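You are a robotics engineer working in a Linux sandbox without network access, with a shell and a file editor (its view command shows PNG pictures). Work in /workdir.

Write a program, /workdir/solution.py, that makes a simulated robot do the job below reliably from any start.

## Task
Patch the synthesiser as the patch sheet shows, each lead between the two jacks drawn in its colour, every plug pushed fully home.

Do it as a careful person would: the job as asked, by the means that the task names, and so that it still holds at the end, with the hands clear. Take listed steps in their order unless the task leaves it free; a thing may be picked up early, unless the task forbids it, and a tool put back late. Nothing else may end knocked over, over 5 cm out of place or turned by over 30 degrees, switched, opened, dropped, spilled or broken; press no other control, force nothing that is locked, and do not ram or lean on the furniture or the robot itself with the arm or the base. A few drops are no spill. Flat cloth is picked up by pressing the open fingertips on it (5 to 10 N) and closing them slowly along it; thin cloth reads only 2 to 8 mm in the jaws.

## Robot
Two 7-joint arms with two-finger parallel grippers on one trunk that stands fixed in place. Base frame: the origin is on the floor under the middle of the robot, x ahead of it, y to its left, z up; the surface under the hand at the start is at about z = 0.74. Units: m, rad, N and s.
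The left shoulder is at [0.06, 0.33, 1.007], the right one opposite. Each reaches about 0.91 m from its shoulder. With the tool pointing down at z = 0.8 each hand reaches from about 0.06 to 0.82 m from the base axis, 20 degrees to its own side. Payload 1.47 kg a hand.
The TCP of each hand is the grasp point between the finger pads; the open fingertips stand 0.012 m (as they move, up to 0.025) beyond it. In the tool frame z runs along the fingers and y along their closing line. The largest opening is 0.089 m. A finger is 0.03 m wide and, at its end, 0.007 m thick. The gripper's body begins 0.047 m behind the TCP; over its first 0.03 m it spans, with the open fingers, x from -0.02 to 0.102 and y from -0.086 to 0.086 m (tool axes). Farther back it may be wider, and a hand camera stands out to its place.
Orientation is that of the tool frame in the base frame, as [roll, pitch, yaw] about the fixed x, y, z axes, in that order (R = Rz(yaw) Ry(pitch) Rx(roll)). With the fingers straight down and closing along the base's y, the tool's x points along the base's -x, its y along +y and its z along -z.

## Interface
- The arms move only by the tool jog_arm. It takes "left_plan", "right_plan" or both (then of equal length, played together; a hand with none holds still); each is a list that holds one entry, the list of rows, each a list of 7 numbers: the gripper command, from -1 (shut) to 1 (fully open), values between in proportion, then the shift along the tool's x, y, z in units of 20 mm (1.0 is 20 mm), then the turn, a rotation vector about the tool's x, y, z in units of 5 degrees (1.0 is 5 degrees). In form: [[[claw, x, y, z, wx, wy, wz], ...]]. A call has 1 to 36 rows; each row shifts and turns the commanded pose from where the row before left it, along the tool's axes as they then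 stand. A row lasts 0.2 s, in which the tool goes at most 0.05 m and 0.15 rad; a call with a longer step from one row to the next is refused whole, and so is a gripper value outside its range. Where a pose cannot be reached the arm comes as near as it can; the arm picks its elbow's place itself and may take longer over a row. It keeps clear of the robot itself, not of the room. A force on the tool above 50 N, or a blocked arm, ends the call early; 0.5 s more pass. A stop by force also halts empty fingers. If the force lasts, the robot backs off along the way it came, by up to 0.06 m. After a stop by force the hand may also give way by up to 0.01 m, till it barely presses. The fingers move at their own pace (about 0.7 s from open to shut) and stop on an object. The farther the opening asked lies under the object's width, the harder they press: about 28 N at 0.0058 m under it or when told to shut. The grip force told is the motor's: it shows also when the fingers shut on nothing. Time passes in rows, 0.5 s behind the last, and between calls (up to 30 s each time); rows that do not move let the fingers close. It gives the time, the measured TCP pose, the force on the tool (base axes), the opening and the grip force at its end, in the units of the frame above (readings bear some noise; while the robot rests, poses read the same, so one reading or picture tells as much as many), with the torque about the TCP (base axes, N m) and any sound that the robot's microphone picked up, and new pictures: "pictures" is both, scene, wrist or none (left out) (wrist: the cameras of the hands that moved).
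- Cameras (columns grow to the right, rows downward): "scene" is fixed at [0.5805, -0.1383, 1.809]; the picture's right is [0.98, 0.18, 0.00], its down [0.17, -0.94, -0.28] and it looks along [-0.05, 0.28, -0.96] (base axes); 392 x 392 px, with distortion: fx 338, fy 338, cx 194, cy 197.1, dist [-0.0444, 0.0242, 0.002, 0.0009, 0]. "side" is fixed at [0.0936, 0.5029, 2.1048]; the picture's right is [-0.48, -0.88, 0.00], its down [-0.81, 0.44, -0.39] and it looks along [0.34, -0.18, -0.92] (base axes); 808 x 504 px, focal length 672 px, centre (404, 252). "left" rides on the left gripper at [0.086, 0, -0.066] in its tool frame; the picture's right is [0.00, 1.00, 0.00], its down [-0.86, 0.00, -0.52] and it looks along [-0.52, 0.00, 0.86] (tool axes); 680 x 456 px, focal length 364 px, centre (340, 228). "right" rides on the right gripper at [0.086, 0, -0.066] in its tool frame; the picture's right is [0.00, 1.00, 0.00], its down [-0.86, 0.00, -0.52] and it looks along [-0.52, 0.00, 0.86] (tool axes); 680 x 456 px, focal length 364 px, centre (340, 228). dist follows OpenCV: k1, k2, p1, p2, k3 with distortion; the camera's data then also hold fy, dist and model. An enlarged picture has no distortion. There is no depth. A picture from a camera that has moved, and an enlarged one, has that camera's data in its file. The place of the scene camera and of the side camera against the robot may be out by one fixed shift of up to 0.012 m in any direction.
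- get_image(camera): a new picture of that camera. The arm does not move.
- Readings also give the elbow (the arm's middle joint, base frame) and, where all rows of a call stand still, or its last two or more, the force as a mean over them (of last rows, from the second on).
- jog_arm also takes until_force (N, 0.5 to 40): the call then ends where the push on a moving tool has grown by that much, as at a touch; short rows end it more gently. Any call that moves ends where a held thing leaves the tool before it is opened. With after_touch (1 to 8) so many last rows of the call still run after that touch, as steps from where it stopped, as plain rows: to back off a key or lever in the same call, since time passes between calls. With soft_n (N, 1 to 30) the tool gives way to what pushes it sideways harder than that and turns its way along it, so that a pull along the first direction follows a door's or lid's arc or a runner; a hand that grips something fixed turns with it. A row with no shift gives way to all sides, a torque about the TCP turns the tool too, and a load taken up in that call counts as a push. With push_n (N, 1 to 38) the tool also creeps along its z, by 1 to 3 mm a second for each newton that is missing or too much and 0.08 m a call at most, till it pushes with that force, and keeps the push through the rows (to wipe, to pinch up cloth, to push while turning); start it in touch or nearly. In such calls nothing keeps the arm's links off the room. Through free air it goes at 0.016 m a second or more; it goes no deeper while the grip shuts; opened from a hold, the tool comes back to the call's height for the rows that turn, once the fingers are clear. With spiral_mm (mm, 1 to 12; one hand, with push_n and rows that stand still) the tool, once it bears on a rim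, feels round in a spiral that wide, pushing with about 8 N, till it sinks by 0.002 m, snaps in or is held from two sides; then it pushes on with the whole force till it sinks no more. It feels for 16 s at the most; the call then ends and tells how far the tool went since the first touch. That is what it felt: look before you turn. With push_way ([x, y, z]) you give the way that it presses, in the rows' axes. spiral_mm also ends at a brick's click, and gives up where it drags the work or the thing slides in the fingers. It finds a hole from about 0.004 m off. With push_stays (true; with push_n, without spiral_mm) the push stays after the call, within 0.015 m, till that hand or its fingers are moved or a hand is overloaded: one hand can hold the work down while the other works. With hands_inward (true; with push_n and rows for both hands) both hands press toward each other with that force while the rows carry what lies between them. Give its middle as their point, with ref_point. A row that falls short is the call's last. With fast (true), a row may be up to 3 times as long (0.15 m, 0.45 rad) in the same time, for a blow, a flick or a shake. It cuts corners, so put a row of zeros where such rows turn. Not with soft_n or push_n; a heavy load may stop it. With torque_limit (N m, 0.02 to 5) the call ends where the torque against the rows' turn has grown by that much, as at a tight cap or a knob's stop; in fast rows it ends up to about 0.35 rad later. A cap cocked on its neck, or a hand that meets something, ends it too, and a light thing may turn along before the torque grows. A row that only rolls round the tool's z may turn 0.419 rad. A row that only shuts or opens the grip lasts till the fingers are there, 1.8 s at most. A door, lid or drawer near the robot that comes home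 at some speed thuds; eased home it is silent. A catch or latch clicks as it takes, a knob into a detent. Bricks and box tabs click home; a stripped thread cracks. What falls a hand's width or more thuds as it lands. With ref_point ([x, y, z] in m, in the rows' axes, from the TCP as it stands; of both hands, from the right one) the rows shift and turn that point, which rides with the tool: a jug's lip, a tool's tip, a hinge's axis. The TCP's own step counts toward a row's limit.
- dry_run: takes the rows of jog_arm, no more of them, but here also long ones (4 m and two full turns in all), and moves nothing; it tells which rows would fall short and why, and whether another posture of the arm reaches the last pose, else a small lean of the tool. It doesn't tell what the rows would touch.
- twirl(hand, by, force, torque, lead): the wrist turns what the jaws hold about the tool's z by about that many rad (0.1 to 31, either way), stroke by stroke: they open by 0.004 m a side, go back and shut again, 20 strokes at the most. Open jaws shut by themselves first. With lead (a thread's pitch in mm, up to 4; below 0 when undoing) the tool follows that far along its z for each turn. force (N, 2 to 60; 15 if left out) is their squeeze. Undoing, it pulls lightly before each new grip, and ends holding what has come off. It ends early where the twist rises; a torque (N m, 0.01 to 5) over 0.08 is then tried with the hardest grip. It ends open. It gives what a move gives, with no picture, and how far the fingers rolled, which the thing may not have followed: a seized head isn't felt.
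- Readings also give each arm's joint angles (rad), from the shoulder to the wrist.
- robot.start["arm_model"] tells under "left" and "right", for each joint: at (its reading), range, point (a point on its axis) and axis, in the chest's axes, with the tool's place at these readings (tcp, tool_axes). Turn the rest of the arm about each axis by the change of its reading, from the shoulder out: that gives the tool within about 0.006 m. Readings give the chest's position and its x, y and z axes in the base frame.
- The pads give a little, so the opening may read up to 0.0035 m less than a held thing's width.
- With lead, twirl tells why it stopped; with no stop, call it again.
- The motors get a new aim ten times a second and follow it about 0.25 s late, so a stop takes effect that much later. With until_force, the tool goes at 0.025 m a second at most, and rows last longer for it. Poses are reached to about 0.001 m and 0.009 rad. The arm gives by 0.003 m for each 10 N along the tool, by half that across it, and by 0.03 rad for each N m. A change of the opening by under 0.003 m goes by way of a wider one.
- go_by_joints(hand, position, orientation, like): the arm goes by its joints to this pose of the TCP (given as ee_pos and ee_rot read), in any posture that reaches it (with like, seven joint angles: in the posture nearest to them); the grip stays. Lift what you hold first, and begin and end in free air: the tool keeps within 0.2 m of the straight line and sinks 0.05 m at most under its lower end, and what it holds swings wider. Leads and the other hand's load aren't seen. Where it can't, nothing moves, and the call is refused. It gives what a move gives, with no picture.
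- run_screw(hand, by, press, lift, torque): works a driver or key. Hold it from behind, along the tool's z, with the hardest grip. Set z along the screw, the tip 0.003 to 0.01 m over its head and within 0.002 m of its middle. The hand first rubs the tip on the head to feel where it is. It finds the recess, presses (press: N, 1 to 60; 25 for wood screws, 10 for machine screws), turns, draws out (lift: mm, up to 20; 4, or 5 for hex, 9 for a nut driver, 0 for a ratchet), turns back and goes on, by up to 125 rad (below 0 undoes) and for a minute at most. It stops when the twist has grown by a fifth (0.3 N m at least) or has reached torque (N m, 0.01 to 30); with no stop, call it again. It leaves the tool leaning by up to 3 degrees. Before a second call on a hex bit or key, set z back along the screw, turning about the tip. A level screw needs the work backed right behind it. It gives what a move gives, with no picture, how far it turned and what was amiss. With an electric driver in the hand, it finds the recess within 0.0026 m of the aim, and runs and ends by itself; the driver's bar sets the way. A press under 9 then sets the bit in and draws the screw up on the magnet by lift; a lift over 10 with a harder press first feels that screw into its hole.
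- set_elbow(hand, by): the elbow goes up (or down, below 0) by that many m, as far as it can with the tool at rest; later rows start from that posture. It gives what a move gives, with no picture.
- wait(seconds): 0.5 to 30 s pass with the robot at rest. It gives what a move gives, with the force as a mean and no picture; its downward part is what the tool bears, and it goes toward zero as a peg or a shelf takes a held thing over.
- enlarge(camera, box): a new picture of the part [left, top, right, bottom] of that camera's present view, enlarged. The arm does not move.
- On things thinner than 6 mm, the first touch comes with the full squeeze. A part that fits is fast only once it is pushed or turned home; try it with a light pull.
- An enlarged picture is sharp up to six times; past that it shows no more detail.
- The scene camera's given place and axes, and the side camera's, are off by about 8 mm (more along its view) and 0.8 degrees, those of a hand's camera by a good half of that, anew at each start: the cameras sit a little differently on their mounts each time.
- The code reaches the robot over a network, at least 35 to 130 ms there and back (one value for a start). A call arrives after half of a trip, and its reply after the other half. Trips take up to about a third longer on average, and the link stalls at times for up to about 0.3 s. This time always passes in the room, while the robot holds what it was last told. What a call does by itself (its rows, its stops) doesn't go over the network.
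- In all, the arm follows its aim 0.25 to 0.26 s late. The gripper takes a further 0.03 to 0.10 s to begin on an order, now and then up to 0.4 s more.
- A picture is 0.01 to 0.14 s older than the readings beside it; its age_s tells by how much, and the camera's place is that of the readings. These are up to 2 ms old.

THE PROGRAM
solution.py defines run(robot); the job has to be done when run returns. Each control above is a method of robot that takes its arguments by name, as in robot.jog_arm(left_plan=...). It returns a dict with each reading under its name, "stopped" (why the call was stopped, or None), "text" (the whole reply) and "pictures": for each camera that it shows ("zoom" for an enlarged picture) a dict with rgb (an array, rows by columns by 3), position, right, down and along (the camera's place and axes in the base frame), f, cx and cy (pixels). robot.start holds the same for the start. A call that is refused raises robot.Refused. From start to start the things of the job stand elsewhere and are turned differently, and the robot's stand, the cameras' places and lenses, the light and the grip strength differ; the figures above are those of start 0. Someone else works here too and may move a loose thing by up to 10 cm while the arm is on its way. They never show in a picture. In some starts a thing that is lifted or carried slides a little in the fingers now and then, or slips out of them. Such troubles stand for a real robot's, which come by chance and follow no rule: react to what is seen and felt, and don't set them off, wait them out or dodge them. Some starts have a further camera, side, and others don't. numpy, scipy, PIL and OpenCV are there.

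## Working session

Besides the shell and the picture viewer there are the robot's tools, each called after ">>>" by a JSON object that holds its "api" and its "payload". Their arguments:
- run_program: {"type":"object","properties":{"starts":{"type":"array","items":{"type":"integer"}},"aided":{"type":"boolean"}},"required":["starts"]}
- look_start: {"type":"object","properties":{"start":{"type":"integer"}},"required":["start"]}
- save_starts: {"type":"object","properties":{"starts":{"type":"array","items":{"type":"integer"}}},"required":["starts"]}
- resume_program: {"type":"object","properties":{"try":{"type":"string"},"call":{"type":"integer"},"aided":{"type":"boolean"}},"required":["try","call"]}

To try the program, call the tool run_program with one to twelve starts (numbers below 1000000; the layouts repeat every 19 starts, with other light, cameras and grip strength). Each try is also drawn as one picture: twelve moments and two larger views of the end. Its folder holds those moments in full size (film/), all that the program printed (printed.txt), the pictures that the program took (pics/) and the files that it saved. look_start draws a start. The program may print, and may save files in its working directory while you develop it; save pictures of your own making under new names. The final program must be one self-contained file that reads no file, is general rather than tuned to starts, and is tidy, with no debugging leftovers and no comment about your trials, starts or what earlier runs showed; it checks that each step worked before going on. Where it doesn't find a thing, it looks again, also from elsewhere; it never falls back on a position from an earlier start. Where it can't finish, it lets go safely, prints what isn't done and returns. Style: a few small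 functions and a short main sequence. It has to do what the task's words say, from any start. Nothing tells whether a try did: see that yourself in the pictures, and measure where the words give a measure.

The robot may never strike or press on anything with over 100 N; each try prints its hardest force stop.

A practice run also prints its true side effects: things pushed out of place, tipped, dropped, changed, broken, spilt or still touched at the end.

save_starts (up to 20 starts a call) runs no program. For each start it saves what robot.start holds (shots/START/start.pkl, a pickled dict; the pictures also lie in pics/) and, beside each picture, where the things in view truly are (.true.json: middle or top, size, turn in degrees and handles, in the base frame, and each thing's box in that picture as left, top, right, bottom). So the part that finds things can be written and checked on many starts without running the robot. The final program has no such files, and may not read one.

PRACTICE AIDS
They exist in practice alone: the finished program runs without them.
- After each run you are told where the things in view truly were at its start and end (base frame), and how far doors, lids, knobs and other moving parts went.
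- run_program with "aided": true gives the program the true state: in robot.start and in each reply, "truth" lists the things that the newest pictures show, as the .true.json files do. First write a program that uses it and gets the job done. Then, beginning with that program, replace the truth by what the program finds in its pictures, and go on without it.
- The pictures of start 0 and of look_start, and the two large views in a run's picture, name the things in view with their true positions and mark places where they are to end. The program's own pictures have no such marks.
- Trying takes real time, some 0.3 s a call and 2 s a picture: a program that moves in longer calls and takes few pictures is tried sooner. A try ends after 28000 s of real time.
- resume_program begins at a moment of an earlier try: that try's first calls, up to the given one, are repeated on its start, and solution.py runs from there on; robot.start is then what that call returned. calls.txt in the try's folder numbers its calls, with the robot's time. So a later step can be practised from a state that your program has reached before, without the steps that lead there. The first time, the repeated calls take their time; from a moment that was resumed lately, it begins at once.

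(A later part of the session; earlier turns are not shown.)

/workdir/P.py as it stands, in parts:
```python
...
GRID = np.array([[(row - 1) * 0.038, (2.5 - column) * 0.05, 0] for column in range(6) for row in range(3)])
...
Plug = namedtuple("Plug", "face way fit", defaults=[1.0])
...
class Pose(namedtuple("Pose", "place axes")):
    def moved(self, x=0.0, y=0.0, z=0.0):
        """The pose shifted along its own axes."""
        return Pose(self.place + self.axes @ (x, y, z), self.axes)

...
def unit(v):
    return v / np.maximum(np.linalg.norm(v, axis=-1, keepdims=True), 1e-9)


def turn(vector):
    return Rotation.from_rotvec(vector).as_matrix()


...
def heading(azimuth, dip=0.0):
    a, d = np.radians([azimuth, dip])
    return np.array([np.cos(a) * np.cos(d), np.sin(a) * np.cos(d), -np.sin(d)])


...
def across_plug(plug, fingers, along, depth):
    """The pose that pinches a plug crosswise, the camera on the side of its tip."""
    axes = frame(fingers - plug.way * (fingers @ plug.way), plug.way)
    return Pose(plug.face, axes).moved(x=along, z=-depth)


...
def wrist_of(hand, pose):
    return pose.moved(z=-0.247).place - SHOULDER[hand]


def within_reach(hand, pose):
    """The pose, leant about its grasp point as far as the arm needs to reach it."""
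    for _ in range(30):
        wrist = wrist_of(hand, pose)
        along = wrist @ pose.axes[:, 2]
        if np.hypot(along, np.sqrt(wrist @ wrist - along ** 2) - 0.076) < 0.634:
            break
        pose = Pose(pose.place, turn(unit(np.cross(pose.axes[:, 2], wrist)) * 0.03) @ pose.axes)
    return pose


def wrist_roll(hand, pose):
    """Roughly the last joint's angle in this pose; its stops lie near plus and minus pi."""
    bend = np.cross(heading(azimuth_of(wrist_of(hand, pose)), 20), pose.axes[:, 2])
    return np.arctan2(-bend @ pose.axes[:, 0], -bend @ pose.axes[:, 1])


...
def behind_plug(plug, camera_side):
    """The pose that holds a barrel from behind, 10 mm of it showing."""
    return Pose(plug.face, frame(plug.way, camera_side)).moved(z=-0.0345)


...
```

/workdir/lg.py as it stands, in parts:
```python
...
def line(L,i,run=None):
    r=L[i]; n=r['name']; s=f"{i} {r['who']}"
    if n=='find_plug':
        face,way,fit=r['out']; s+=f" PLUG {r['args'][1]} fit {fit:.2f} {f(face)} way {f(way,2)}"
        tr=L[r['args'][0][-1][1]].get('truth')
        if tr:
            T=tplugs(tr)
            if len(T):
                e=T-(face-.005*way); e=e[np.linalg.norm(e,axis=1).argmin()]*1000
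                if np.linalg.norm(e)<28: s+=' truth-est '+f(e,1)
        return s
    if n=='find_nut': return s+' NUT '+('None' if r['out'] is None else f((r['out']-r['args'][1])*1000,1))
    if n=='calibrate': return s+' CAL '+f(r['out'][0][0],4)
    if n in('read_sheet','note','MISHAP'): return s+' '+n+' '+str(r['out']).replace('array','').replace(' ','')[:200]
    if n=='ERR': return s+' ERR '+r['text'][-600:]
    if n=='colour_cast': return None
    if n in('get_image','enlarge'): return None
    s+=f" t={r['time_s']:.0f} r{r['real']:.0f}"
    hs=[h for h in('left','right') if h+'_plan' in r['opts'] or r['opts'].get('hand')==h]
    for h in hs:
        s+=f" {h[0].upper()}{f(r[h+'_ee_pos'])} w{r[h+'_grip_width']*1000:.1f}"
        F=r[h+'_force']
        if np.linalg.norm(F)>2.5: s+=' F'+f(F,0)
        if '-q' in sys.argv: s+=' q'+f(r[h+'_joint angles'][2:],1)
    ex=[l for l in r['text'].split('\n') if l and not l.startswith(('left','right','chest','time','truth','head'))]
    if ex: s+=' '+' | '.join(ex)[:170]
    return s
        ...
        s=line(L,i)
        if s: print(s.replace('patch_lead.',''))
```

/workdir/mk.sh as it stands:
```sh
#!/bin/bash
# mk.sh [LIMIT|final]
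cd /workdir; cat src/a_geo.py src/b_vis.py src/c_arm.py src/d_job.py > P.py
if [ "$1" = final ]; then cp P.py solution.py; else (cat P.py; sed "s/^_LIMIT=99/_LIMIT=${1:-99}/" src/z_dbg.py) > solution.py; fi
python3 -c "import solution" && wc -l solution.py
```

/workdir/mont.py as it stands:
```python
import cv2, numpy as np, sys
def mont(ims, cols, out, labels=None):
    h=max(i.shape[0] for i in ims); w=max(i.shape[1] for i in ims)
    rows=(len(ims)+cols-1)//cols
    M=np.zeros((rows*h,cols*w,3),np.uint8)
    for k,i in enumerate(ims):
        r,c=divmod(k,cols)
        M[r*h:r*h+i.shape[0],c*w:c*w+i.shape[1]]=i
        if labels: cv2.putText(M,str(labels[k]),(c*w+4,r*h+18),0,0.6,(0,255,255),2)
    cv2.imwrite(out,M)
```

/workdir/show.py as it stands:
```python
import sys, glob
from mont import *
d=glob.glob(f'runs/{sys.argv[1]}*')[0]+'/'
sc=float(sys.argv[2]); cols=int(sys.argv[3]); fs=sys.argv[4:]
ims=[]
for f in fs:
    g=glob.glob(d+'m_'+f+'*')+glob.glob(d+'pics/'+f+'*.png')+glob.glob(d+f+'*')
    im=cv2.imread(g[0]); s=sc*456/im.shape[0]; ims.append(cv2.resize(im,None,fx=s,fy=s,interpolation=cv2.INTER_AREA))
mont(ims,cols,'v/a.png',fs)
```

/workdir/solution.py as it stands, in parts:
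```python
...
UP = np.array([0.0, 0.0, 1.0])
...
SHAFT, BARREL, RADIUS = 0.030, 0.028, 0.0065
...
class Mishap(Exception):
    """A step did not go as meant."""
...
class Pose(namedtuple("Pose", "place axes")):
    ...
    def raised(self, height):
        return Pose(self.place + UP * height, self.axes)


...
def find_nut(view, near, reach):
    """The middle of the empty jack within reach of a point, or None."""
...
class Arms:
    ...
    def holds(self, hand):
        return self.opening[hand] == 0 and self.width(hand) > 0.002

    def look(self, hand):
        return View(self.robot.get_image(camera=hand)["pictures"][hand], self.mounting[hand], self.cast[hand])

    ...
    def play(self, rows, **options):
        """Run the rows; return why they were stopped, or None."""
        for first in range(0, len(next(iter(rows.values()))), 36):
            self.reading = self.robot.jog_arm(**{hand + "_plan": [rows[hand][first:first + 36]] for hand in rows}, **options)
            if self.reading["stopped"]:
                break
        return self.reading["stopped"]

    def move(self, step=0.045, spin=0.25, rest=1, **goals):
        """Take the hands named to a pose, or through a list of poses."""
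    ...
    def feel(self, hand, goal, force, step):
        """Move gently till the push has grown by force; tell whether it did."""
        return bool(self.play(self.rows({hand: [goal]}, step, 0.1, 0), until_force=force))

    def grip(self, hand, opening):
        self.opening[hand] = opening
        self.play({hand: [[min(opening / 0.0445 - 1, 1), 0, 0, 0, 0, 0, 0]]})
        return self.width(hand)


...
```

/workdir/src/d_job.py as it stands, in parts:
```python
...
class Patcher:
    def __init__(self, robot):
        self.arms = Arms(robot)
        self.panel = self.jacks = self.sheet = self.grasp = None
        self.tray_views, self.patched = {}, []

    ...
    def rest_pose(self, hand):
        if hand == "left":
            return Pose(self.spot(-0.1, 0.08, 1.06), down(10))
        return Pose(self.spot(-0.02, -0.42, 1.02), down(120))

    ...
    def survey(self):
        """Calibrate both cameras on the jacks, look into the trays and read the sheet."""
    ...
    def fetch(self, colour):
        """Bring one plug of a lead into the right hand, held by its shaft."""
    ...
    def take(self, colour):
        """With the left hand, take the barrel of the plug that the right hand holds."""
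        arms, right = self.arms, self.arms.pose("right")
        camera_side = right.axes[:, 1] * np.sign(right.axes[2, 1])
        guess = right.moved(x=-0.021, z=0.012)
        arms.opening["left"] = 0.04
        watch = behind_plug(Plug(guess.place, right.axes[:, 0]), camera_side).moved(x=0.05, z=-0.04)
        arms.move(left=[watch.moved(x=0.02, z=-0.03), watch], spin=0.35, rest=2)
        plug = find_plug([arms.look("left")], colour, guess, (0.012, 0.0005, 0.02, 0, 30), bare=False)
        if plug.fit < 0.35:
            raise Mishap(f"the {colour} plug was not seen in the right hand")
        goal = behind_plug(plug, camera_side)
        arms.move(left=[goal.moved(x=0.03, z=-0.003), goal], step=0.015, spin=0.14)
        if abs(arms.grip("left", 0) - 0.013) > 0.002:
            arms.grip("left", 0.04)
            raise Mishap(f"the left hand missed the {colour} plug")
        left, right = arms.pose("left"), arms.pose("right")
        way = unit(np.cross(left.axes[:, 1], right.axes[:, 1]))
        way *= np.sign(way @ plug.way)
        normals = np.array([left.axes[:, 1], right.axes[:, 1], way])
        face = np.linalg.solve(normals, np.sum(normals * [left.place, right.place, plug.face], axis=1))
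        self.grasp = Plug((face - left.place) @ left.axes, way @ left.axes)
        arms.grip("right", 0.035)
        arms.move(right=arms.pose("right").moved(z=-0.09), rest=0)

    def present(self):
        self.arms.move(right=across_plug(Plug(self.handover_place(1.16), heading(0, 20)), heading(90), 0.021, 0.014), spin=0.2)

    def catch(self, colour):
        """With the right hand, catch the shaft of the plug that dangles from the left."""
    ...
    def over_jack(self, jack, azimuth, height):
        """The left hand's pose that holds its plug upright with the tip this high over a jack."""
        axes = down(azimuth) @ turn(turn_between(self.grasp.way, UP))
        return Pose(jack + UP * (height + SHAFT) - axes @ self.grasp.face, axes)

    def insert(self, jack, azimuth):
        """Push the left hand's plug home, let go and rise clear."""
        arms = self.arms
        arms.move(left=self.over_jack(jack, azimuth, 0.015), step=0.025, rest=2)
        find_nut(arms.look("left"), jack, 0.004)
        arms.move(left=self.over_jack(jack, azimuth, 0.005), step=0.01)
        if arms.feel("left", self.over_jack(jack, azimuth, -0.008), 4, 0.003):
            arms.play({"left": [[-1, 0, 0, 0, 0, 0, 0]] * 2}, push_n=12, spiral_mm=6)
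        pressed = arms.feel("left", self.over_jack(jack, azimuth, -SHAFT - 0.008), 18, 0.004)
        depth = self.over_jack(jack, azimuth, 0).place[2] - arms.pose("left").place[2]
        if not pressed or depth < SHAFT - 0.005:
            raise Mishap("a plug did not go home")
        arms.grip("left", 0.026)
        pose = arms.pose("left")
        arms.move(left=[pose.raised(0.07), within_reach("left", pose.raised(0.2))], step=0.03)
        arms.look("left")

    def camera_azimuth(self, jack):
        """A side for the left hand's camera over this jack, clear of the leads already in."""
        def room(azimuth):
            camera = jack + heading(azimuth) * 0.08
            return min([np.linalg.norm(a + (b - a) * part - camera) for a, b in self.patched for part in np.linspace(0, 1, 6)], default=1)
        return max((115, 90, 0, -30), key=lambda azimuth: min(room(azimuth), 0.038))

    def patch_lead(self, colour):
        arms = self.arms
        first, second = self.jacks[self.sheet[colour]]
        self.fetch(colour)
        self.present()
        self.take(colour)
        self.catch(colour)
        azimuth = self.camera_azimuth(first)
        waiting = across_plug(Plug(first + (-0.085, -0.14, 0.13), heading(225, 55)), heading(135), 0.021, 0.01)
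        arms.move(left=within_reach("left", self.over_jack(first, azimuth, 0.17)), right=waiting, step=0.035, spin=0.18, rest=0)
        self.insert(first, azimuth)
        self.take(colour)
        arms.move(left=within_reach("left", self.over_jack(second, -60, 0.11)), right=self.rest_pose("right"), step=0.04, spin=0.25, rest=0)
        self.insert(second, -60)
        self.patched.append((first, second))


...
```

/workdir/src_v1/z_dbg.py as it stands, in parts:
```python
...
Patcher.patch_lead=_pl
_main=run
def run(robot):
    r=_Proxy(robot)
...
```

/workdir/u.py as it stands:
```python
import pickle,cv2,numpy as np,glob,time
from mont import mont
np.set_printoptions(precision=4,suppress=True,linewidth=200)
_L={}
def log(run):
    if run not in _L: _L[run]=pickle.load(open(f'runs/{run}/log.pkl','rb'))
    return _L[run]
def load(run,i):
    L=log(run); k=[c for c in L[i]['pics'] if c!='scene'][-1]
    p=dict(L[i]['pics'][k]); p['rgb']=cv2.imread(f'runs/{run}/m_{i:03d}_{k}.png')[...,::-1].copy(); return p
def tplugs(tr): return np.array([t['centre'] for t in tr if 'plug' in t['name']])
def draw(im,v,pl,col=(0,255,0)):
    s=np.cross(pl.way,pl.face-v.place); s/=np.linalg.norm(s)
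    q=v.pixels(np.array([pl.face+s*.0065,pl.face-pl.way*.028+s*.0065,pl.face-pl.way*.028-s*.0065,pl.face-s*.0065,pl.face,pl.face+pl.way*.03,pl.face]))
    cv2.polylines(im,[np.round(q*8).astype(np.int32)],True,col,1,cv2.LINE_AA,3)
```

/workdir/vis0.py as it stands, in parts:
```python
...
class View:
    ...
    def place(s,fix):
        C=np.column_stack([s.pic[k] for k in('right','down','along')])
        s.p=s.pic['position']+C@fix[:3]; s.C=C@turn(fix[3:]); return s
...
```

>>> {"api": "run_program", "payload": {"starts": [0,16,5,11], "aided": true}}

```text
start 0: the program ran to its end; ended at 112 s after 67 calls; force stops 0; side effects: patch white a is still touched; patch white is still touched; picture: runs/007_start0/film.png
truly, at the start (base frame, m): synthesiser cable middle [0.718, -0.103, 0.751]; synthesiser cable plug middle [0.617, -0.086, 0.754], turned -90.0 degrees; synthesiser cable plug middle [0.618, -0.12, 0.754], turned -90.0 degrees; synthesiser cable middle [0.6, 0.552, 0.751]; synthesiser cable plug middle [0.584, 0.451, 0.754], turned 0.0 degrees; synthesiser cable plug middle [0.618, 0.451, 0.754], turned 0.0 degrees; synthesiser cable middle [0.719, -0.241, 0.751]; synthesiser cable plug middle [0.618, -0.224, 0.754], turned -90.0 degrees; synthesiser cable plug middle [0.619, -0.258, 0.754], turned -90.0 degrees; synthesiser cable middle [0.462, 0.55, 0.751]; synthesiser cable plug middle [0.446, 0.45, 0.754], turned 0.0 degrees; synthesiser cable plug middle [0.48, 0.45, 0.754], turned 0.0 degrees; synthesiser cable middle [0.669, 0.552, 0.751]; synthesiser cable plug middle [0.653, 0.451, 0.754], turned 0.0 degrees; synthesiser cable plug middle [0.687, 0.452, 0.754], turned 0.0 degrees; synthesiser cable middle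 [0.719, -0.172, 0.751]
truly, at the end (base frame, m): synthesiser cable middle [0.523, 0.332, 0.884]; synthesiser cable plug middle [0.563, 0.285, 0.795], turned 108.0 degrees; synthesiser cable plug middle [0.528, 0.338, 0.795], turned 112.0 degrees; synthesiser cable middle [0.6, 0.552, 0.751]; synthesiser cable plug middle [0.584, 0.451, 0.754], turned 0.0 degrees; synthesiser cable plug middle [0.618, 0.451, 0.754], turned 0.0 degrees; synthesiser cable middle [0.719, -0.241, 0.751]; synthesiser cable plug middle [0.618, -0.224, 0.755], turned -90.0 degrees; synthesiser cable plug middle [0.619, -0.258, 0.755], turned -90.0 degrees; synthesiser cable middle [0.462, 0.55, 0.751]; synthesiser cable plug middle [0.446, 0.45, 0.754], turned 0.0 degrees; synthesiser cable plug middle [0.48, 0.45, 0.754], turned 0.0 degrees; synthesiser cable middle [0.669, 0.552, 0.751]; synthesiser cable plug middle [0.653, 0.451, 0.754], turned 0.0 degrees; synthesiser cable plug middle [0.687, 0.452, 0.754], turned 0.0 degrees; synthesiser cable middle [0.719, -0.172, 0.751]
ERR Mishap('a plug did not go home')
leads 0 mishaps 1

start 16: the program ran to its end; ended at 97 s after 60 calls; force stops 0; side effects: patch white a is still touched; patch white is still touched; picture: runs/007_start16/film.png
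truly, at the start (base frame, m): synthesiser cable middle [0.818, -0.201, 0.751]; synthesiser cable plug middle [0.717, -0.184, 0.754], turned -90.0 degrees; synthesiser cable plug middle [0.717, -0.217, 0.754], turned -90.0 degrees; synthesiser cable middle [0.704, 0.453, 0.751]; synthesiser cable plug middle [0.69, 0.352, 0.754], turned 2.0 degrees; synthesiser cable plug middle [0.724, 0.353, 0.754], turned 2.0 degrees; synthesiser cable middle [0.818, -0.339, 0.751]; synthesiser cable plug middle [0.717, -0.322, 0.754], turned -90.0 degrees; synthesiser cable plug middle [0.717, -0.355, 0.754], turned -90.0 degrees; synthesiser cable middle [0.566, 0.449, 0.751]; synthesiser cable plug middle [0.552, 0.348, 0.754], turned 2.0 degrees; synthesiser cable plug middle [0.586, 0.349, 0.754], turned 2.0 degrees; synthesiser cable middle [0.773, 0.455, 0.751]; synthesiser cable plug middle [0.759, 0.354, 0.754], turned 2.0 degrees; synthesiser cable plug middle [0.793, 0.355, 0.754], turned 2.0 degrees; synthesiser cable middle [0.818, -0.27, 0.751]
truly, at the end (base frame, m): synthesiser cable middle [0.587, 0.185, 0.933]; synthesiser cable plug middle [0.533, 0.083, 0.926], turned 24.0 degrees; synthesiser cable plug middle [0.614, 0.224, 0.795], turned 117.0 degrees; synthesiser cable middle [0.704, 0.453, 0.751]; synthesiser cable plug middle [0.69, 0.352, 0.754], turned 2.0 degrees; synthesiser cable plug middle [0.724, 0.353, 0.754], turned 2.0 degrees; synthesiser cable middle [0.818, -0.339, 0.751]; synthesiser cable plug middle [0.717, -0.322, 0.754], turned -90.0 degrees; synthesiser cable plug middle [0.717, -0.355, 0.754], turned -90.0 degrees; synthesiser cable middle [0.566, 0.449, 0.751]; synthesiser cable plug middle [0.552, 0.348, 0.754], turned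 2.0 degrees; synthesiser cable plug middle [0.586, 0.349, 0.754], turned 2.0 degrees; synthesiser cable middle [0.773, 0.455, 0.751]; synthesiser cable plug middle [0.759, 0.354, 0.754], turned 2.0 degrees; synthesiser cable plug middle [0.793, 0.355, 0.754], turned 2.0 degrees; synthesiser cable middle [0.818, -0.27, 0.751]
ERR Mishap('the right hand fell short of its goal')
leads 0 mishaps 1

start 5: the program ran to its end; ended at 82 s after 51 calls; force stops 0; side effects: patch white b is still touched; patch white a is still touched; patch white is still touched; picture: runs/007_start5/film.png
truly, at the start (base frame, m): synthesiser cable middle [0.718, -0.15, 0.751]; synthesiser cable plug middle [0.617, -0.133, 0.754], turned -90.0 degrees; synthesiser cable plug middle [0.617, -0.167, 0.754], turned -90.0 degrees; synthesiser cable middle [0.601, 0.494, 0.751]; synthesiser cable plug middle [0.584, 0.393, 0.754], turned 0.0 degrees; synthesiser cable plug middle [0.617, 0.393, 0.754], turned 0.0 degrees; synthesiser cable middle [0.718, -0.288, 0.751]; synthesiser cable plug middle [0.617, -0.271, 0.754], turned -90.0 degrees; synthesiser cable plug middle [0.617, -0.305, 0.754], turned -90.0 degrees; synthesiser cable middle [0.463, 0.494, 0.751]; synthesiser cable plug middle [0.446, 0.394, 0.754], turned 0.0 degrees; synthesiser cable plug middle [0.479, 0.394, 0.754], turned 0.0 degrees; synthesiser cable middle [0.67, 0.494, 0.751]; synthesiser cable plug middle [0.653, 0.393, 0.754], turned 0.0 degrees; synthesiser cable plug middle [0.686, 0.393, 0.754], turned 0.0 degrees; synthesiser cable middle [0.718, -0.219, 0.751]
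truly, at the end (base frame, m): synthesiser cable middle [0.512, 0.219, 0.929]; synthesiser cable plug middle [0.452, 0.127, 0.923], turned 33.0 degrees; synthesiser cable plug middle [0.53, 0.276, 0.795], turned 111.0 degrees; synthesiser cable middle [0.601, 0.494, 0.751]; synthesiser cable plug middle [0.584, 0.393, 0.754], turned 0.0 degrees; synthesiser cable plug middle [0.617, 0.393, 0.754], turned 0.0 degrees; synthesiser cable middle [0.718, -0.288, 0.751]; synthesiser cable plug middle [0.617, -0.271, 0.754], turned -90.0 degrees; synthesiser cable plug middle [0.617, -0.305, 0.754], turned -90.0 degrees; synthesiser cable middle [0.463, 0.494, 0.751]; synthesiser cable plug middle [0.446, 0.394, 0.754], turned 0.0 degrees; synthesiser cable plug middle [0.479, 0.394, 0.754], turned 0.0 degrees; synthesiser cable middle [0.67, 0.494, 0.751]; synthesiser cable plug middle [0.653, 0.393, 0.754], turned 0.0 degrees; synthesiser cable plug middle [0.686, 0.393, 0.754], turned 0.0 degrees; synthesiser cable middle [0.718, -0.219, 0.751]
ERR Mishap('a plug did not go home')
leads 0 mishaps 1

start 11: the program ran to its end; ended at 85 s after 51 calls; force stops 0; side effects: patch white b is still touched; patch white a is still touched; patch white is still touched; picture: runs/007_start11/film.png
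truly, at the start (base frame, m): synthesiser cable middle [0.818, -0.15, 0.751]; synthesiser cable plug middle [0.717, -0.133, 0.754], turned -90.0 degrees; synthesiser cable plug middle [0.717, -0.167, 0.754], turned -90.0 degrees; synthesiser cable middle [0.689, 0.491, 0.751]; synthesiser cable plug middle [0.672, 0.39, 0.754], turned 0.0 degrees; synthesiser cable plug middle [0.706, 0.39, 0.754], turned 0.0 degrees; synthesiser cable middle [0.818, -0.288, 0.751]; synthesiser cable plug middle [0.717, -0.271, 0.754], turned -90.0 degrees; synthesiser cable plug middle [0.717, -0.305, 0.754], turned -90.0 degrees; synthesiser cable middle [0.551, 0.491, 0.751]; synthesiser cable plug middle [0.534, 0.39, 0.754], turned 0.0 degrees; synthesiser cable plug middle [0.568, 0.39, 0.754], turned 0.0 degrees; synthesiser cable middle [0.758, 0.491, 0.751]; synthesiser cable plug middle [0.741, 0.39, 0.754], turned 0.0 degrees; synthesiser cable plug middle [0.775, 0.39, 0.754], turned 0.0 degrees; synthesiser cable middle [0.818, -0.219, 0.751]
truly, at the end (base frame, m): synthesiser cable middle [0.579, 0.215, 0.93]; synthesiser cable plug middle [0.516, 0.131, 0.924], turned 24.0 degrees; synthesiser cable plug middle [0.596, 0.269, 0.795], turned 116.0 degrees; synthesiser cable middle [0.689, 0.491, 0.751]; synthesiser cable plug middle [0.672, 0.39, 0.754], turned 0.0 degrees; synthesiser cable plug middle [0.706, 0.39, 0.754], turned 0.0 degrees; synthesiser cable middle [0.818, -0.288, 0.751]; synthesiser cable plug middle [0.717, -0.271, 0.754], turned -90.0 degrees; synthesiser cable plug middle [0.717, -0.305, 0.754], turned -90.0 degrees; synthesiser cable middle [0.551, 0.491, 0.751]; synthesiser cable plug middle [0.534, 0.39, 0.754], turned 0.0 degrees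; synthesiser cable plug middle [0.568, 0.39, 0.754], turned 0.0 degrees; synthesiser cable middle [0.758, 0.491, 0.751]; synthesiser cable plug middle [0.741, 0.39, 0.754], turned 0.0 degrees; synthesiser cable plug middle [0.775, 0.39, 0.754], turned 0.0 degrees; synthesiser cable middle [0.818, -0.219, 0.751]
ERR Mishap('a plug did not go home')
leads 0 mishaps 1
```

```bash
cd /workdir; python3 lg.py 007_start0 44 -q | sed 's/stopped in row.*asked.*/TOUCH/'; for s in 5 11 16; do echo == $s; python3 lg.py 007_start$s -14 -q | grep -v '^ ' | sed 's/stopped in row.*asked.*/TOUCH/' ; done; sed -i "s/' | '.join(ex)\[:170\]/' | '.join('TOUCH' if 'as much as was asked' in l else l for l in ex)[:200]/; s/r\['text'\]\[-600:\]/r['text'].strip().split('\\\\n')[-1][:300]/" lg.py
```

```text
44 take.move t=60 r5 L(0.555,-0.056,1.230) w39.6 q(1.4,1.8,-0.3,0.4,1.0)
46 take PLUG white fit 0.71 (0.609,-0.051,1.159) way (0.94,0.00,-0.34) truth-est (0.4,-0.2,-0.2)
47 take.move t=63 r5 L(0.579,-0.053,1.171) w39.6 q(1.5,1.9,-0.3,0.3,1.1)
48 take.grip t=64 r4 L(0.579,-0.052,1.171) w12.9 q(1.5,1.9,-0.3,0.3,1.1)
49 take.grip t=65 r2 R(0.629,-0.071,1.152) w34.5 q(0.5,1.6,1.4,1.4,-0.1)
50 take.move t=66 r2 R(0.629,-0.161,1.153) w34.5 q(0.4,1.6,1.4,1.6,-0.1)
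51 catch.move t=68 r3 L(0.575,-0.057,1.237) w12.9 q(1.4,1.9,-0.3,0.2,1.1) R(0.537,-0.145,0.932) w69.9 q(0.4,2.1,1.4,1.5,0.6)
53 catch PLUG white fit 0.81 (0.532,-0.028,0.976) way (0.05,0.34,-0.94) truth-est (0.7,-17.6,-16.7)
54 catch.move t=70 r3 R(0.529,-0.078,0.952) w69.9 q(0.4,2.1,1.5,1.4,0.6)
56 catch PLUG white fit 0.77 (0.532,-0.045,0.962) way (0.06,0.11,-0.99) truth-est (-0.1,-1.8,-3.0)
57 catch.move t=73 r4 R(0.533,-0.050,0.940) w69.9 q(0.5,2.1,1.5,1.4,0.5)
58 catch.grip t=74 r2 R(0.533,-0.051,0.940) w6.0 q(0.5,2.1,1.5,1.4,0.5)
59 move t=78 r6 L(0.527,0.341,1.025) w12.9 q(0.8,1.9,0.0,1.3,2.0) R(0.444,0.181,0.903) w6.0 q(0.5,1.2,1.1,1.5,1.5)
60 insert note [([0.5282,0.3383,0.7907]),[([-0.0007,-0.,0.0329]),([0.0017,-0.,1.]),1.0],[115]]
61 insert.move t=80 r4 L(0.527,0.337,0.867) w12.9 q(0.7,2.2,-0.2,0.8,2.1)
63 insert NUT (-0.5,-0.2,0.0)
64 insert.move t=81 r3 L(0.529,0.340,0.859) w12.9 q(0.8,2.2,-0.2,0.8,2.1)
65 insert.feel t=83 r4 L(0.528,0.338,0.846) w12.9 q(0.8,2.2,-0.2,0.8,2.2)
66 insert.feel t=85 r6 L(0.528,0.339,0.824) w12.9 q(0.7,2.2,-0.3,0.7,2.2) heard: snap | TOUCH
67 insert.grip t=86 r3 L(0.528,0.339,0.824) w25.7 q(0.7,2.2,-0.3,0.7,2.2)
68 insert.move t=88 r4 L(0.526,0.338,1.023) w25.7 q(0.8,1.9,0.0,1.3,1.9)
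70 take.move t=92 r5 L(0.444,0.200,1.012) w39.7 q(0.9,1.9,0.4,1.6,-2.3)
72 take PLUG white fit 0.75 (0.446,0.194,0.919) way (-0.35,-0.46,-0.82) truth-est (0.2,-0.1,-0.1)
73 take.move t=95 r3 L(0.460,0.211,0.946) w39.7 q(0.8,2.0,0.4,1.4,-2.4)
74 take.grip t=96 r2 L(0.460,0.210,0.946) w12.9 q(0.8,2.0,0.4,1.4,-2.4)
75 take.grip t=97 r2 R(0.443,0.182,0.903) w34.6 q(0.5,1.2,1.1,1.6,1.5)
76 take.move t=98 r2 R(0.507,0.118,0.903) w34.6 q(0.4,1.0,1.0,1.7,1.6)
77 move t=102 r11 L(0.562,0.287,0.965) w12.9 q(0.7,1.9,-0.1,1.1,-0.9) R(0.499,-0.207,1.021) w34.6 q(0.5,2.0,0.0,1.2,-1.9)
78 insert note [([0.5627,0.2858,0.7907]),[([0.002,0.,0.0347]),([0.0029,-0.,1.]),1.0],[-60]]
79 insert.move t=104 r5 L(0.561,0.287,0.871) w12.9 q(0.6,2.0,-0.2,0.9,-0.8)
81 insert NUT (-0.2,-0.2,0.0)
82 insert.move t=105 r4 L(0.561,0.287,0.860) w12.9 q(0.6,2.1,-0.2,0.9,-0.8)
83 insert.feel t=106 r3 L(0.563,0.287,0.853) w12.9 q(0.6,2.1,-0.3,0.8,-0.8) TOUCH
84 insert t=110 r6 L(0.562,0.288,0.835) w12.9 q(0.6,2.1,-0.3,0.8,-0.8) the left tool went since the first touch: [-0.0001, 0.0004, -0.0078] | stopped in row 2 (left hand): it sank and bears again, or is held from two sides; the commanded pos
85 insert.feel t=112 r3 L(0.562,0.287,0.825) w12.9 F(-6,1,14) q(0.6,2.1,-0.3,0.8,-0.7) heard: snap
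86 insert MISHAP ('aplugdidnotgohome',)
87  ERR k)
                                                                    ~~~~~^^^^^^^^^^
  File "solution.py", line 650, in patch_lead
    self.insert(second, -60)
    ~~~~~~~~~~~^^^^^^^^^^^^^
  File "solution.py", line 709, in _ins
    _LOG.append(dict(name='note',who='insert',out=_plain((jack,tuple(s.grasp),a)),pics={})); return _over(s,jack,*a,**k)
                                                                                                    ~~~~~^^^^^^^^^^^^^^^
  File "solution.py", line 624, in insert
    raise Mishap("a plug did not go home")
<run_path>.Mishap: a plug did not go home

== 5
58 catch.grip t=72 r2 R(0.543,-0.104,0.944) w5.6 q(0.1,2.0,1.6,1.7,0.5)
59 move t=75 r9 L(0.531,0.276,1.026) w12.6 q(-0.3,1.9,-0.0,1.3,2.1) R(0.443,0.119,0.905) w5.6 q(0.2,1.4,1.2,1.7,1.4)
60 insert note [([0.5295,0.2762,0.7904]),[([0.0005,0.,0.0342]),([-0.0001,-0.,1.]),1.0],[115]]
61 insert.move t=77 r5 L(0.530,0.275,0.870) w12.6 q(-0.3,2.2,0.1,0.8,2.1)
63 insert NUT (0.5,-0.5,0.0)
64 insert.move t=78 r2 L(0.529,0.276,0.860) w12.6 q(-0.3,2.2,0.1,0.8,2.1)
65 insert.feel t=80 r4 L(0.530,0.276,0.847) w12.6 q(-0.3,2.2,0.1,0.8,2.1)
66 insert.feel t=82 r5 L(0.531,0.276,0.824) w12.6 F(-4,1,14) q(-0.3,2.2,0.1,0.7,2.1) heard: snap
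67 insert MISHAP ('aplugdidnotgohome',)
68  ERR                                                                  ~~~~~^^^^^^^^^^
<run_path>.Mishap: a plug did not go home

== 11
58 catch.grip t=74 r3 R(0.606,-0.121,0.933) w6.1 q(0.5,1.8,1.3,1.4,0.6)
59 move t=78 r8 L(0.595,0.270,1.023) w12.8 q(-0.4,1.6,0.1,1.3,2.1) R(0.510,0.115,0.902) w6.1 q(0.5,1.0,0.9,1.7,1.6)
60 insert note [([0.5966,0.2694,0.7894]),[([-0.0019,-0.,0.0342]),([-0.0052,0.,1.]),1.0],[115]]
61 insert.move t=80 r4 L(0.595,0.272,0.870) w12.8 q(-0.4,1.9,0.2,0.9,2.0)
63 insert NUT (-0.2,0.2,0.0)
64 insert.move t=82 r4 L(0.596,0.270,0.859) w12.8 q(-0.4,1.9,0.2,0.9,2.0)
65 insert.feel t=83 r4 L(0.596,0.271,0.846) w12.8 F(-1,-3,0) q(-0.4,1.9,0.2,0.9,2.0)
66 insert.feel t=85 r5 L(0.596,0.271,0.824) w12.8 F(-10,-2,15) q(-0.4,1.9,0.2,0.8,2.0) heard: snap
67 insert MISHAP ('aplugdidnotgohome',)
68  ERR                                                                  ~~~~~^^^^^^^^^^
<run_path>.Mishap: a plug did not go home

== 16
68 insert.move t=87 r4 L(0.613,0.223,1.030) w25.4 q(-0.1,1.5,0.0,1.4,2.2)
70 take.move t=91 r6 L(0.528,0.088,1.010) w39.7 q(0.5,1.4,0.3,1.6,-2.0)
72 take PLUG white fit 0.79 (0.531,0.082,0.922) way (-0.35,-0.45,-0.82) truth-est (-0.1,-0.8,-0.3)
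73 take.move t=94 r2 L(0.544,0.097,0.951) w39.7 q(0.5,1.6,0.3,1.4,-2.1)
74 take.grip t=95 r2 L(0.544,0.097,0.951) w12.6 q(0.5,1.6,0.3,1.4,-2.1)
75 take.grip t=96 r1 R(0.527,0.068,0.905) w35.0 q(0.3,0.9,1.1,1.9,1.6)
76 take.move t=97 r2 R(0.570,0.022,0.903) w35.0 q(0.3,0.4,1.0,2.1,1.8)
77 take.move MISHAP ('therighthandfellshortofitsgoal',)
78  ERR , line 719, in _pl
<run_path>.Mishap: the right hand fell short of its goal
```

```bash
cd /workdir && python3 show.py 007_start0 0.95 2 062_left 069_left 071_left 080_left 088_left 090_zoom; python3 - <<'E'
import os; os.chdir('/workdir')
from u import *
L=log('007_start0'); print([k for k in L[66] if k not in('truth',)]); print(L[66]['text'][-700:]); print(L[66].get('heard'),L[66]['stopped'])
E
```

```text
['stopped', 'text', 'time_s', 'left_ee_pos', 'left_ee_rot', 'left_force', 'left_moment', 'left_grip_width', 'left_finger_force', 'left_joint angles', 'left_elbow', 'right_ee_pos', 'right_ee_rot', 'right_force', 'right_moment', 'right_grip_width', 'right_finger_force', 'right_joint angles', 'right_elbow', "left joints allow a turn about the tool's z of", 'chest position', 'chest axes', 'heard', 'stopped in row 8 (left hand)', 'name', 'who', 'real', 'opts', 'pics']
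, -0.29, 0.721, 2.19]
left_elbow: [0.17, 0.3826, 1.2778]
right_ee_pos: [0.4428, 0.1817, 0.9033]
right_ee_rot: [1.574, 0.964, -2.353]
right_force: [-1.2, 0.4, -0.3]
right_moment: [0.03, 0.04, -0.07]
right_grip_width: 0.006
right_finger_force: 26.8
right_joint angles: [0.246, 1.103, 0.476, 1.222, 1.051, 1.55, 1.546]
right_elbow: [0.326, -0.2379, 1.0968]
left joints allow a turn about the tool's z of: [5.76, -0.873]
chest position: [-0.0001, -0.0, 1.0069]
chest axes: [[1.0, 0.0, 0.0001], [0.0, 1.0, 0.0], [-0.0001, 0.0, 1.0]]
heard: snap
stopped in row 8 (left hand): the force on the tool changed by as much as was asked; the commanded pose now lies on the row's line, as far along as the tool got
snap stopped in row 8 (left hand): the force on the tool changed by as much as was asked; the commanded pose now lies on the row's line, as far along as the tool got
```

View /workdir/v/a.png

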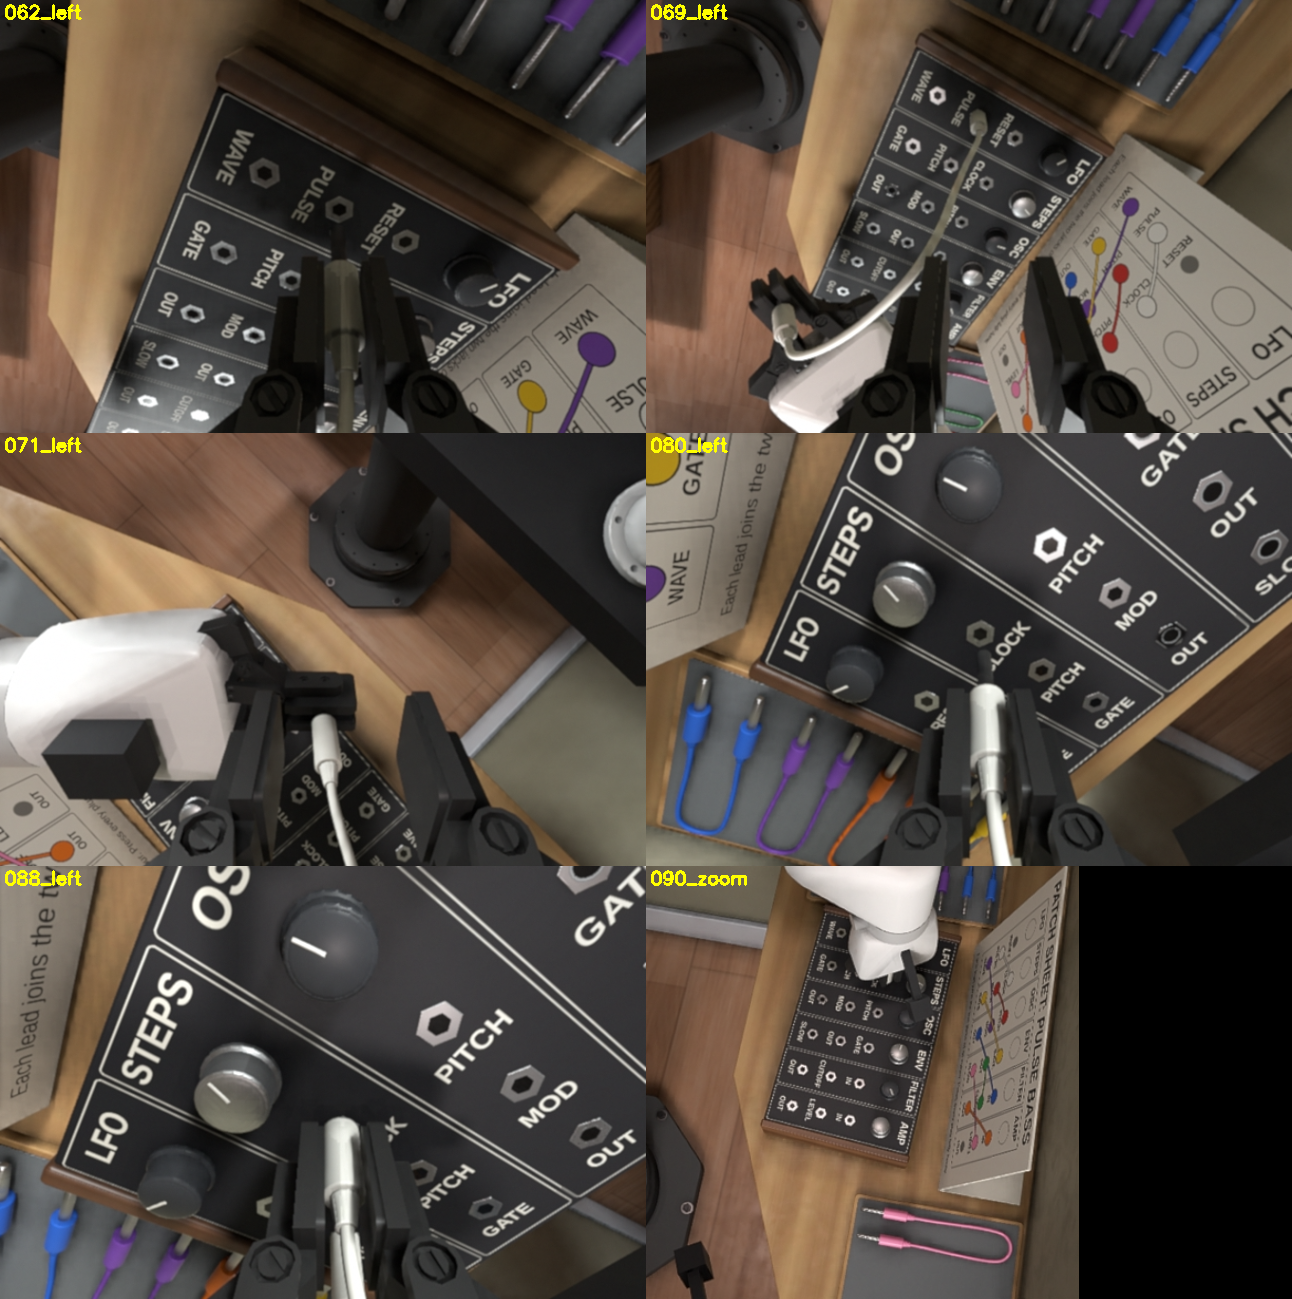

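```bash
cd /workdir && python3 - <<'E'
s=open('src/c_arm.py').read()
a=s.index('def within_reach'); b=s.index('def wrist_roll')
s=s[:a]+'''def spare_reach(hand, pose):
    wrist = wrist_of(hand, pose)
    along = wrist @ pose.axes[:, 2]
    return 0.634 - np.hypot(along, np.sqrt(wrist @ wrist - along ** 2) - 0.076)


def within_reach(hand, pose):
    """The pose, leant about its grasp point as far as the arm needs to reach it."""
    for _ in range(30):
        if spare_reach(hand, pose) > 0:
            break
        pose = Pose(pose.place, turn(unit(np.cross(pose.axes[:, 2], wrist_of(hand, pose))) * 0.03) @ pose.axes)
    return pose


'''+s[b:]
open('src/c_arm.py','w').write(s)
E
./mk.sh 3; python3 - <<'E'
import os,sys; os.chdir('/workdir')
from P import *
for S in ((.51,.215),(.63,.215),(.51,.095),(.63,.095)):
  for k in (0,1,4,6,9,10,12):
    A=np.r_[S,.79]+GRID[k]; o=[]
    for az in (110,120,135,150):
        pl=Plug(A+(-.085,-.14,.13),heading(az+90,55)); R=across_plug(pl,heading(az),.021,.01); cs=R.axes[:,1]*np.sign(R.axes[2,1])
        w=behind_plug(pl,cs).moved(x=.05,z=-.04)
        o.append('%d: R%+.0f R6%+.0f L%+.0f L2%+.0f'%(az,*[1000*x for x in(spare_reach('right',R),spare_reach('right',R.moved(z=-.05)),spare_reach('left',w),spare_reach('left',w.moved(x=.02,z=-.03)))]))
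    print(S,k,' | '.join(o))
E
```

```text
734 solution.py
(0.51, 0.215) 0 110: R+202 R6+215 L+166 L2+146 | 120: R+162 R6+164 L+181 L2+162 | 135: R+95 R6+82 L+210 L2+190 | 150: R+25 R6+1 L+242 L2+221
(0.51, 0.215) 1 110: R+172 R6+182 L+133 L2+114 | 120: R+131 R6+131 L+148 L2+130 | 135: R+63 R6+49 L+177 L2+158 | 150: R-7 R6-32 L+210 L2+190
(0.51, 0.215) 4 110: R+199 R6+204 L+126 L2+108 | 120: R+155 R6+150 L+144 L2+126 | 135: R+86 R6+68 L+175 L2+156 | 150: R+17 R6-11 L+210 L2+191
(0.51, 0.215) 6 110: R+254 R6+255 L+148 L2+129 | 120: R+210 R6+202 L+168 L2+149 | 135: R+141 R6+120 L+201 L2+182 | 150: R+72 R6+42 L+237 L2+218
(0.51, 0.215) 9 110: R+272 R6+267 L+132 L2+115 | 120: R+227 R6+213 L+154 L2+136 | 135: R+158 R6+133 L+189 L2+171 | 150: R+90 R6+57 L+227 L2+208
(0.51, 0.215) 10 110: R+237 R6+230 L+101 L2+84 | 120: R+191 R6+176 L+122 L2+105 | 135: R+122 R6+96 L+157 L2+140 | 150: R+55 R6+21 L+195 L2+177
(0.51, 0.215) 12 110: R+284 R6+272 L+113 L2+96 | 120: R+238 R6+218 L+136 L2+119 | 135: R+169 R6+140 L+172 L2+155 | 150: R+105 R6+68 L+211 L2+193
(0.63, 0.215) 0 110: R+104 R6+110 L+59 L2+43 | 120: R+61 R6+57 L+75 L2+58 | 135: R-8 R6-25 L+104 L2+87 | 150: R-78 R6-106 L+137 L2+120
(0.63, 0.215) 1 110: R+71 R6+76 L+25 L2+9 | 120: R+28 R6+22 L+40 L2+25 | 135: R-42 R6-60 L+69 L2+53 | 150: R-111 R6-140 L+103 L2+87
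(0.63, 0.215) 4 110: R+93 R6+93 L+19 L2+4 | 120: R+48 R6+38 L+36 L2+21 | 135: R-22 R6-44 L+67 L2+52 | 150: R-91 R6-122 L+102 L2+87
(0.63, 0.215) 6 110: R+145 R6+142 L+44 L2+28 | 120: R+100 R6+87 L+63 L2+47 | 135: R+30 R6+6 L+96 L2+80 | 150: R-38 R6-71 L+132 L2+116
(0.63, 0.215) 9 110: R+159 R6+151 L+30 L2+15 | 120: R+113 R6+96 L+51 L2+36 | 135: R+43 R6+16 L+85 L2+70 | 150: R-23 R6-58 L+123 L2+108
(0.63, 0.215) 10 110: R+123 R6+114 L-3 L2-18 | 120: R+76 R6+59 L+17 L2+2 | 135: R+7 R6-21 L+51 L2+37 | 150: R-59 R6-95 L+89 L2+74
(0.63, 0.215) 12 110: R+168 R6+155 L+13 L2-1 | 120: R+122 R6+101 L+35 L2+21 | 135: R+53 R6+22 L+71 L2+57 | 150: R-11 R6-49 L+110 L2+95
(0.51, 0.095) 0 110: R+262 R6+261 L+142 L2+124 | 120: R+217 R6+207 L+163 L2+144 | 135: R+148 R6+126 L+197 L2+178 | 150: R+80 R6+48 L+234 L2+214
(0.51, 0.095) 1 110: R+227 R6+225 L+110 L2+93 | 120: R+182 R6+170 L+130 L2+113 | 135: R+113 R6+89 L+164 L2+147 | 150: R+45 R6+13 L+201 L2+183
(0.51, 0.095) 4 110: R+242 R6+233 L+94 L2+77 | 120: R+196 R6+179 L+115 L2+99 | 135: R+127 R6+99 L+151 L2+134 | 150: R+61 R6+25 L+189 L2+172
(0.51, 0.095) 6 110: R+287 R6+272 L+104 L2+88 | 120: R+241 R6+219 L+127 L2+111 | 135: R+173 R6+142 L+165 L2+148 | 150: R+109 R6+71 L+203 L2+185
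(0.51, 0.095) 9 110: R+289 R6+268 L+80 L2+64 | 120: R+243 R6+216 L+104 L2+88 | 135: R+177 R6+143 L+142 L2+126 | 150: R+117 R6+76 L+180 L2+164
(0.51, 0.095) 10 110: R+252 R6+231 L+51 L2+36 | 120: R+206 R6+179 L+74 L2+59 | 135: R+140 R6+105 L+112 L2+97 | 150: R+80 R6+39 L+151 L2+135
(0.51, 0.095) 12 110: R+284 R6+257 L+52 L2+38 | 120: R+239 R6+207 L+77 L2+62 | 135: R+177 R6+138 L+116 L2+101 | 150: R+120 R6+77 L+154 L2+138
(0.63, 0.095) 0 110: R+151 R6+146 L+39 L2+23 | 120: R+106 R6+91 L+58 L2+43 | 135: R+36 R6+11 L+92 L2+76 | 150: R-31 R6-65 L+129 L2+113
(0.63, 0.095) 1 110: R+115 R6+109 L+5 L2-10 | 120: R+69 R6+55 L+24 L2+9 | 135: R-0 R6-26 L+58 L2+43 | 150: R-67 R6-102 L+95 L2+80
(0.63, 0.095) 4 110: R+127 R6+116 L-9 L2-24 | 120: R+80 R6+61 L+11 L2-3 | 135: R+11 R6-18 L+46 L2+32 | 150: R-54 R6-91 L+84 L2+70
(0.63, 0.095) 6 110: R+170 R6+155 L+6 L2-8 | 120: R+124 R6+101 L+28 L2+14 | 135: R+56 R6+24 L+65 L2+50 | 150: R-8 R6-46 L+103 L2+88
(0.63, 0.095) 9 110: R+172 R6+151 L-15 L2-29 | 120: R+126 R6+99 L+8 L2-6 | 135: R+59 R6+24 L+45 L2+31 | 150: R-1 R6-42 L+84 L2+70
(0.63, 0.095) 10 110: R+134 R6+114 L-47 L2-60 | 120: R+88 R6+61 L-24 L2-37 | 135: R+22 R6-13 L+13 L2-0 | 150: R-39 R6-80 L+52 L2+39
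(0.63, 0.095) 12 110: R+168 R6+143 L-39 L2-52 | 120: R+123 R6+92 L-15 L2-29 | 135: R+59 R6+21 L+23 L2+10 | 150: R+1 R6-42 L+62 L2+48
```

```bash
cd /workdir && python3 - <<'E'
s=open('src/d_job.py').read()
s=s.replace("arms.move(right=arms.pose(\"right\").moved(z=-0.09), rest=0)","arms.move(right=within_reach(\"right\", arms.pose(\"right\").moved(z=-0.055)), rest=0)")
a=s.index('    def insert(self'); b=s.index('    def camera_azimuth')
s=s[:a]+'''    def insert(self, jack, azimuth):
        """Push the left hand's plug home, let go and rise clear."""
        arms = self.arms
        arms.move(left=self.over_jack(jack, azimuth, 0.015), step=0.025, rest=2)
        if not arms.holds("left"):
            raise Mishap("a plug slipped out of the left hand")
        find_nut(arms.look("left"), jack, 0.004)
        if arms.feel("left", self.over_jack(jack, azimuth, -0.008), 4, 0.004):
            arms.play({"left": [[-1, 0, 0, 0, 0, 0, 0]] * 2}, push_n=12, spiral_mm=7)
        for force in (15, 22):
            pressed = arms.feel("left", self.over_jack(jack, azimuth, -SHAFT - 0.014), force, 0.004)
            depth = self.over_jack(jack, azimuth, 0).place[2] - arms.pose("left").place[2]
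            if pressed and depth > SHAFT - 0.003:
                break
        else:
            arms.move(left=[arms.pose("left").raised(0.04), within_reach("left", self.over_jack(jack, azimuth, 0.11))], step=0.02)
            raise Mishap("a plug did not go home")
        self.seated.append((jack, arms.pose("left")))
        arms.grip("left", 0.026)
        pose = arms.pose("left")
        arms.move(left=[pose.raised(0.07), within_reach("left", pose.raised(0.2))], step=0.03, rest=0)

    def unplug(self):
        """Draw out a lead's first plug again, so that its loose one dangles."""
        arms = self.arms
        jack, pose = self.seated[-1]
        arms.opening["left"] = 0.026
        arms.move(left=[within_reach("left", pose.raised(0.2)), pose.raised(0.07), pose.raised(0.002)], right=[self.rest_pose("right")] * 3, step=0.03)
        if abs(arms.grip("left", 0) - 0.013) > 0.002:
            arms.grip("left", 0.026)
            arms.move(left=within_reach("left", pose.raised(0.2)))
            raise Mishap("a seated plug could not be gripped again")
        arms.move(left=arms.pose("left").raised(0.045), step=0.008)
        self.seated.pop()

'''+s[b:]
a=s.index('    def patch_lead'); 
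s=s[:a]+'''    def waiting_pose(self, jack):
        """Where the right hand offers a lead's second plug, turned so that both arms reach it well."""
        def offer(azimuth):
            plug = Plug(jack + (-0.085, -0.14, 0.13), heading(azimuth + 90, 55))
            right = across_plug(plug, heading(azimuth), 0.021, 0.01)
            left = behind_plug(plug, UP).moved(x=0.07, z=-0.07)
            return min(spare_reach("right", right.moved(z=-0.05)), spare_reach("left", left), 0.04), right

        return max(map(offer, (135, 130, 125, 120, 115)), key=lambda pair: pair[0])[1]

    def advance(self, colour):
        """Take the next step with a lead, whichever the hands' holds call for."""
        arms = self.arms
        left, right = arms.holds("left"), arms.holds("right")
        first, second = self.jacks[self.sheet[colour]]
        if self.seated and left:
            arms.move(left=within_reach("left", self.over_jack(second, -60, 0.11)), right=self.rest_pose("right"), step=0.04, rest=0)
            self.insert(second, -60)
        elif self.seated and right:
            self.take(colour)
        elif self.seated:
            self.unplug()
        elif left and right:
            azimuth = self.camera_azimuth(first)
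            arms.move(left=within_reach("left", self.over_jack(first, azimuth, 0.17)), right=self.waiting_pose(first), step=0.035, spin=0.18, rest=0)
            self.insert(first, azimuth)
        elif left:
            self.catch(colour)
        elif right:
            self.present()
            self.take(colour)
        else:
            self.fetch(colour)

    def patch_lead(self, colour):
        self.seated, mishaps = [], 0
        while len(self.seated) < 2:
            try:
                self.advance(colour)
            except Mishap:
                mishaps += 1
                if mishaps > 2:
                    raise
        self.patched.append([jack for jack, _ in self.seated])


def run(robot):
    patcher = Patcher(robot)
    patcher.survey()
    for colour in lead_order(patcher.sheet):
        patcher.patch_lead(colour)


def lead_order(sheet):
    return sorted(sheet, key=lambda name: np.mean([k // 3 - 0.6 * (k % 3) for k in sheet[name]]))
'''
s=s.replace("self.tray_views, self.patched = {}, []","self.tray_views, self.patched, self.seated = {}, [], []")
open('src/d_job.py','w').write(s)
s=open('src/z_dbg.py').read()
s=s.replace("_main=run\n","_ONLY=None\n_order=lead_order\ndef lead_order(sh): return _ONLY.split(',') if _ONLY else _order(sh)\n_main=run\n")
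open('src/z_dbg.py','w').write(s)
s=open('mk.sh').read().replace('sed "s/^_LIMIT=99/_LIMIT=${1:-99}/"','sed "s/^_LIMIT=99/_LIMIT=${1:-99}/; s/^_ONLY=None/_ONLY=\'$2\'/"'); open('mk.sh','w').write(s)
E
sed -i "s/.replace('patch_lead.','')/.replace('patch_lead.','').replace('advance.','')/" lg.py
./mk.sh 9 purple,blue; grep -n "^_ONLY" solution.py
```

```text
788 solution.py
776:_ONLY='purple,blue'
```

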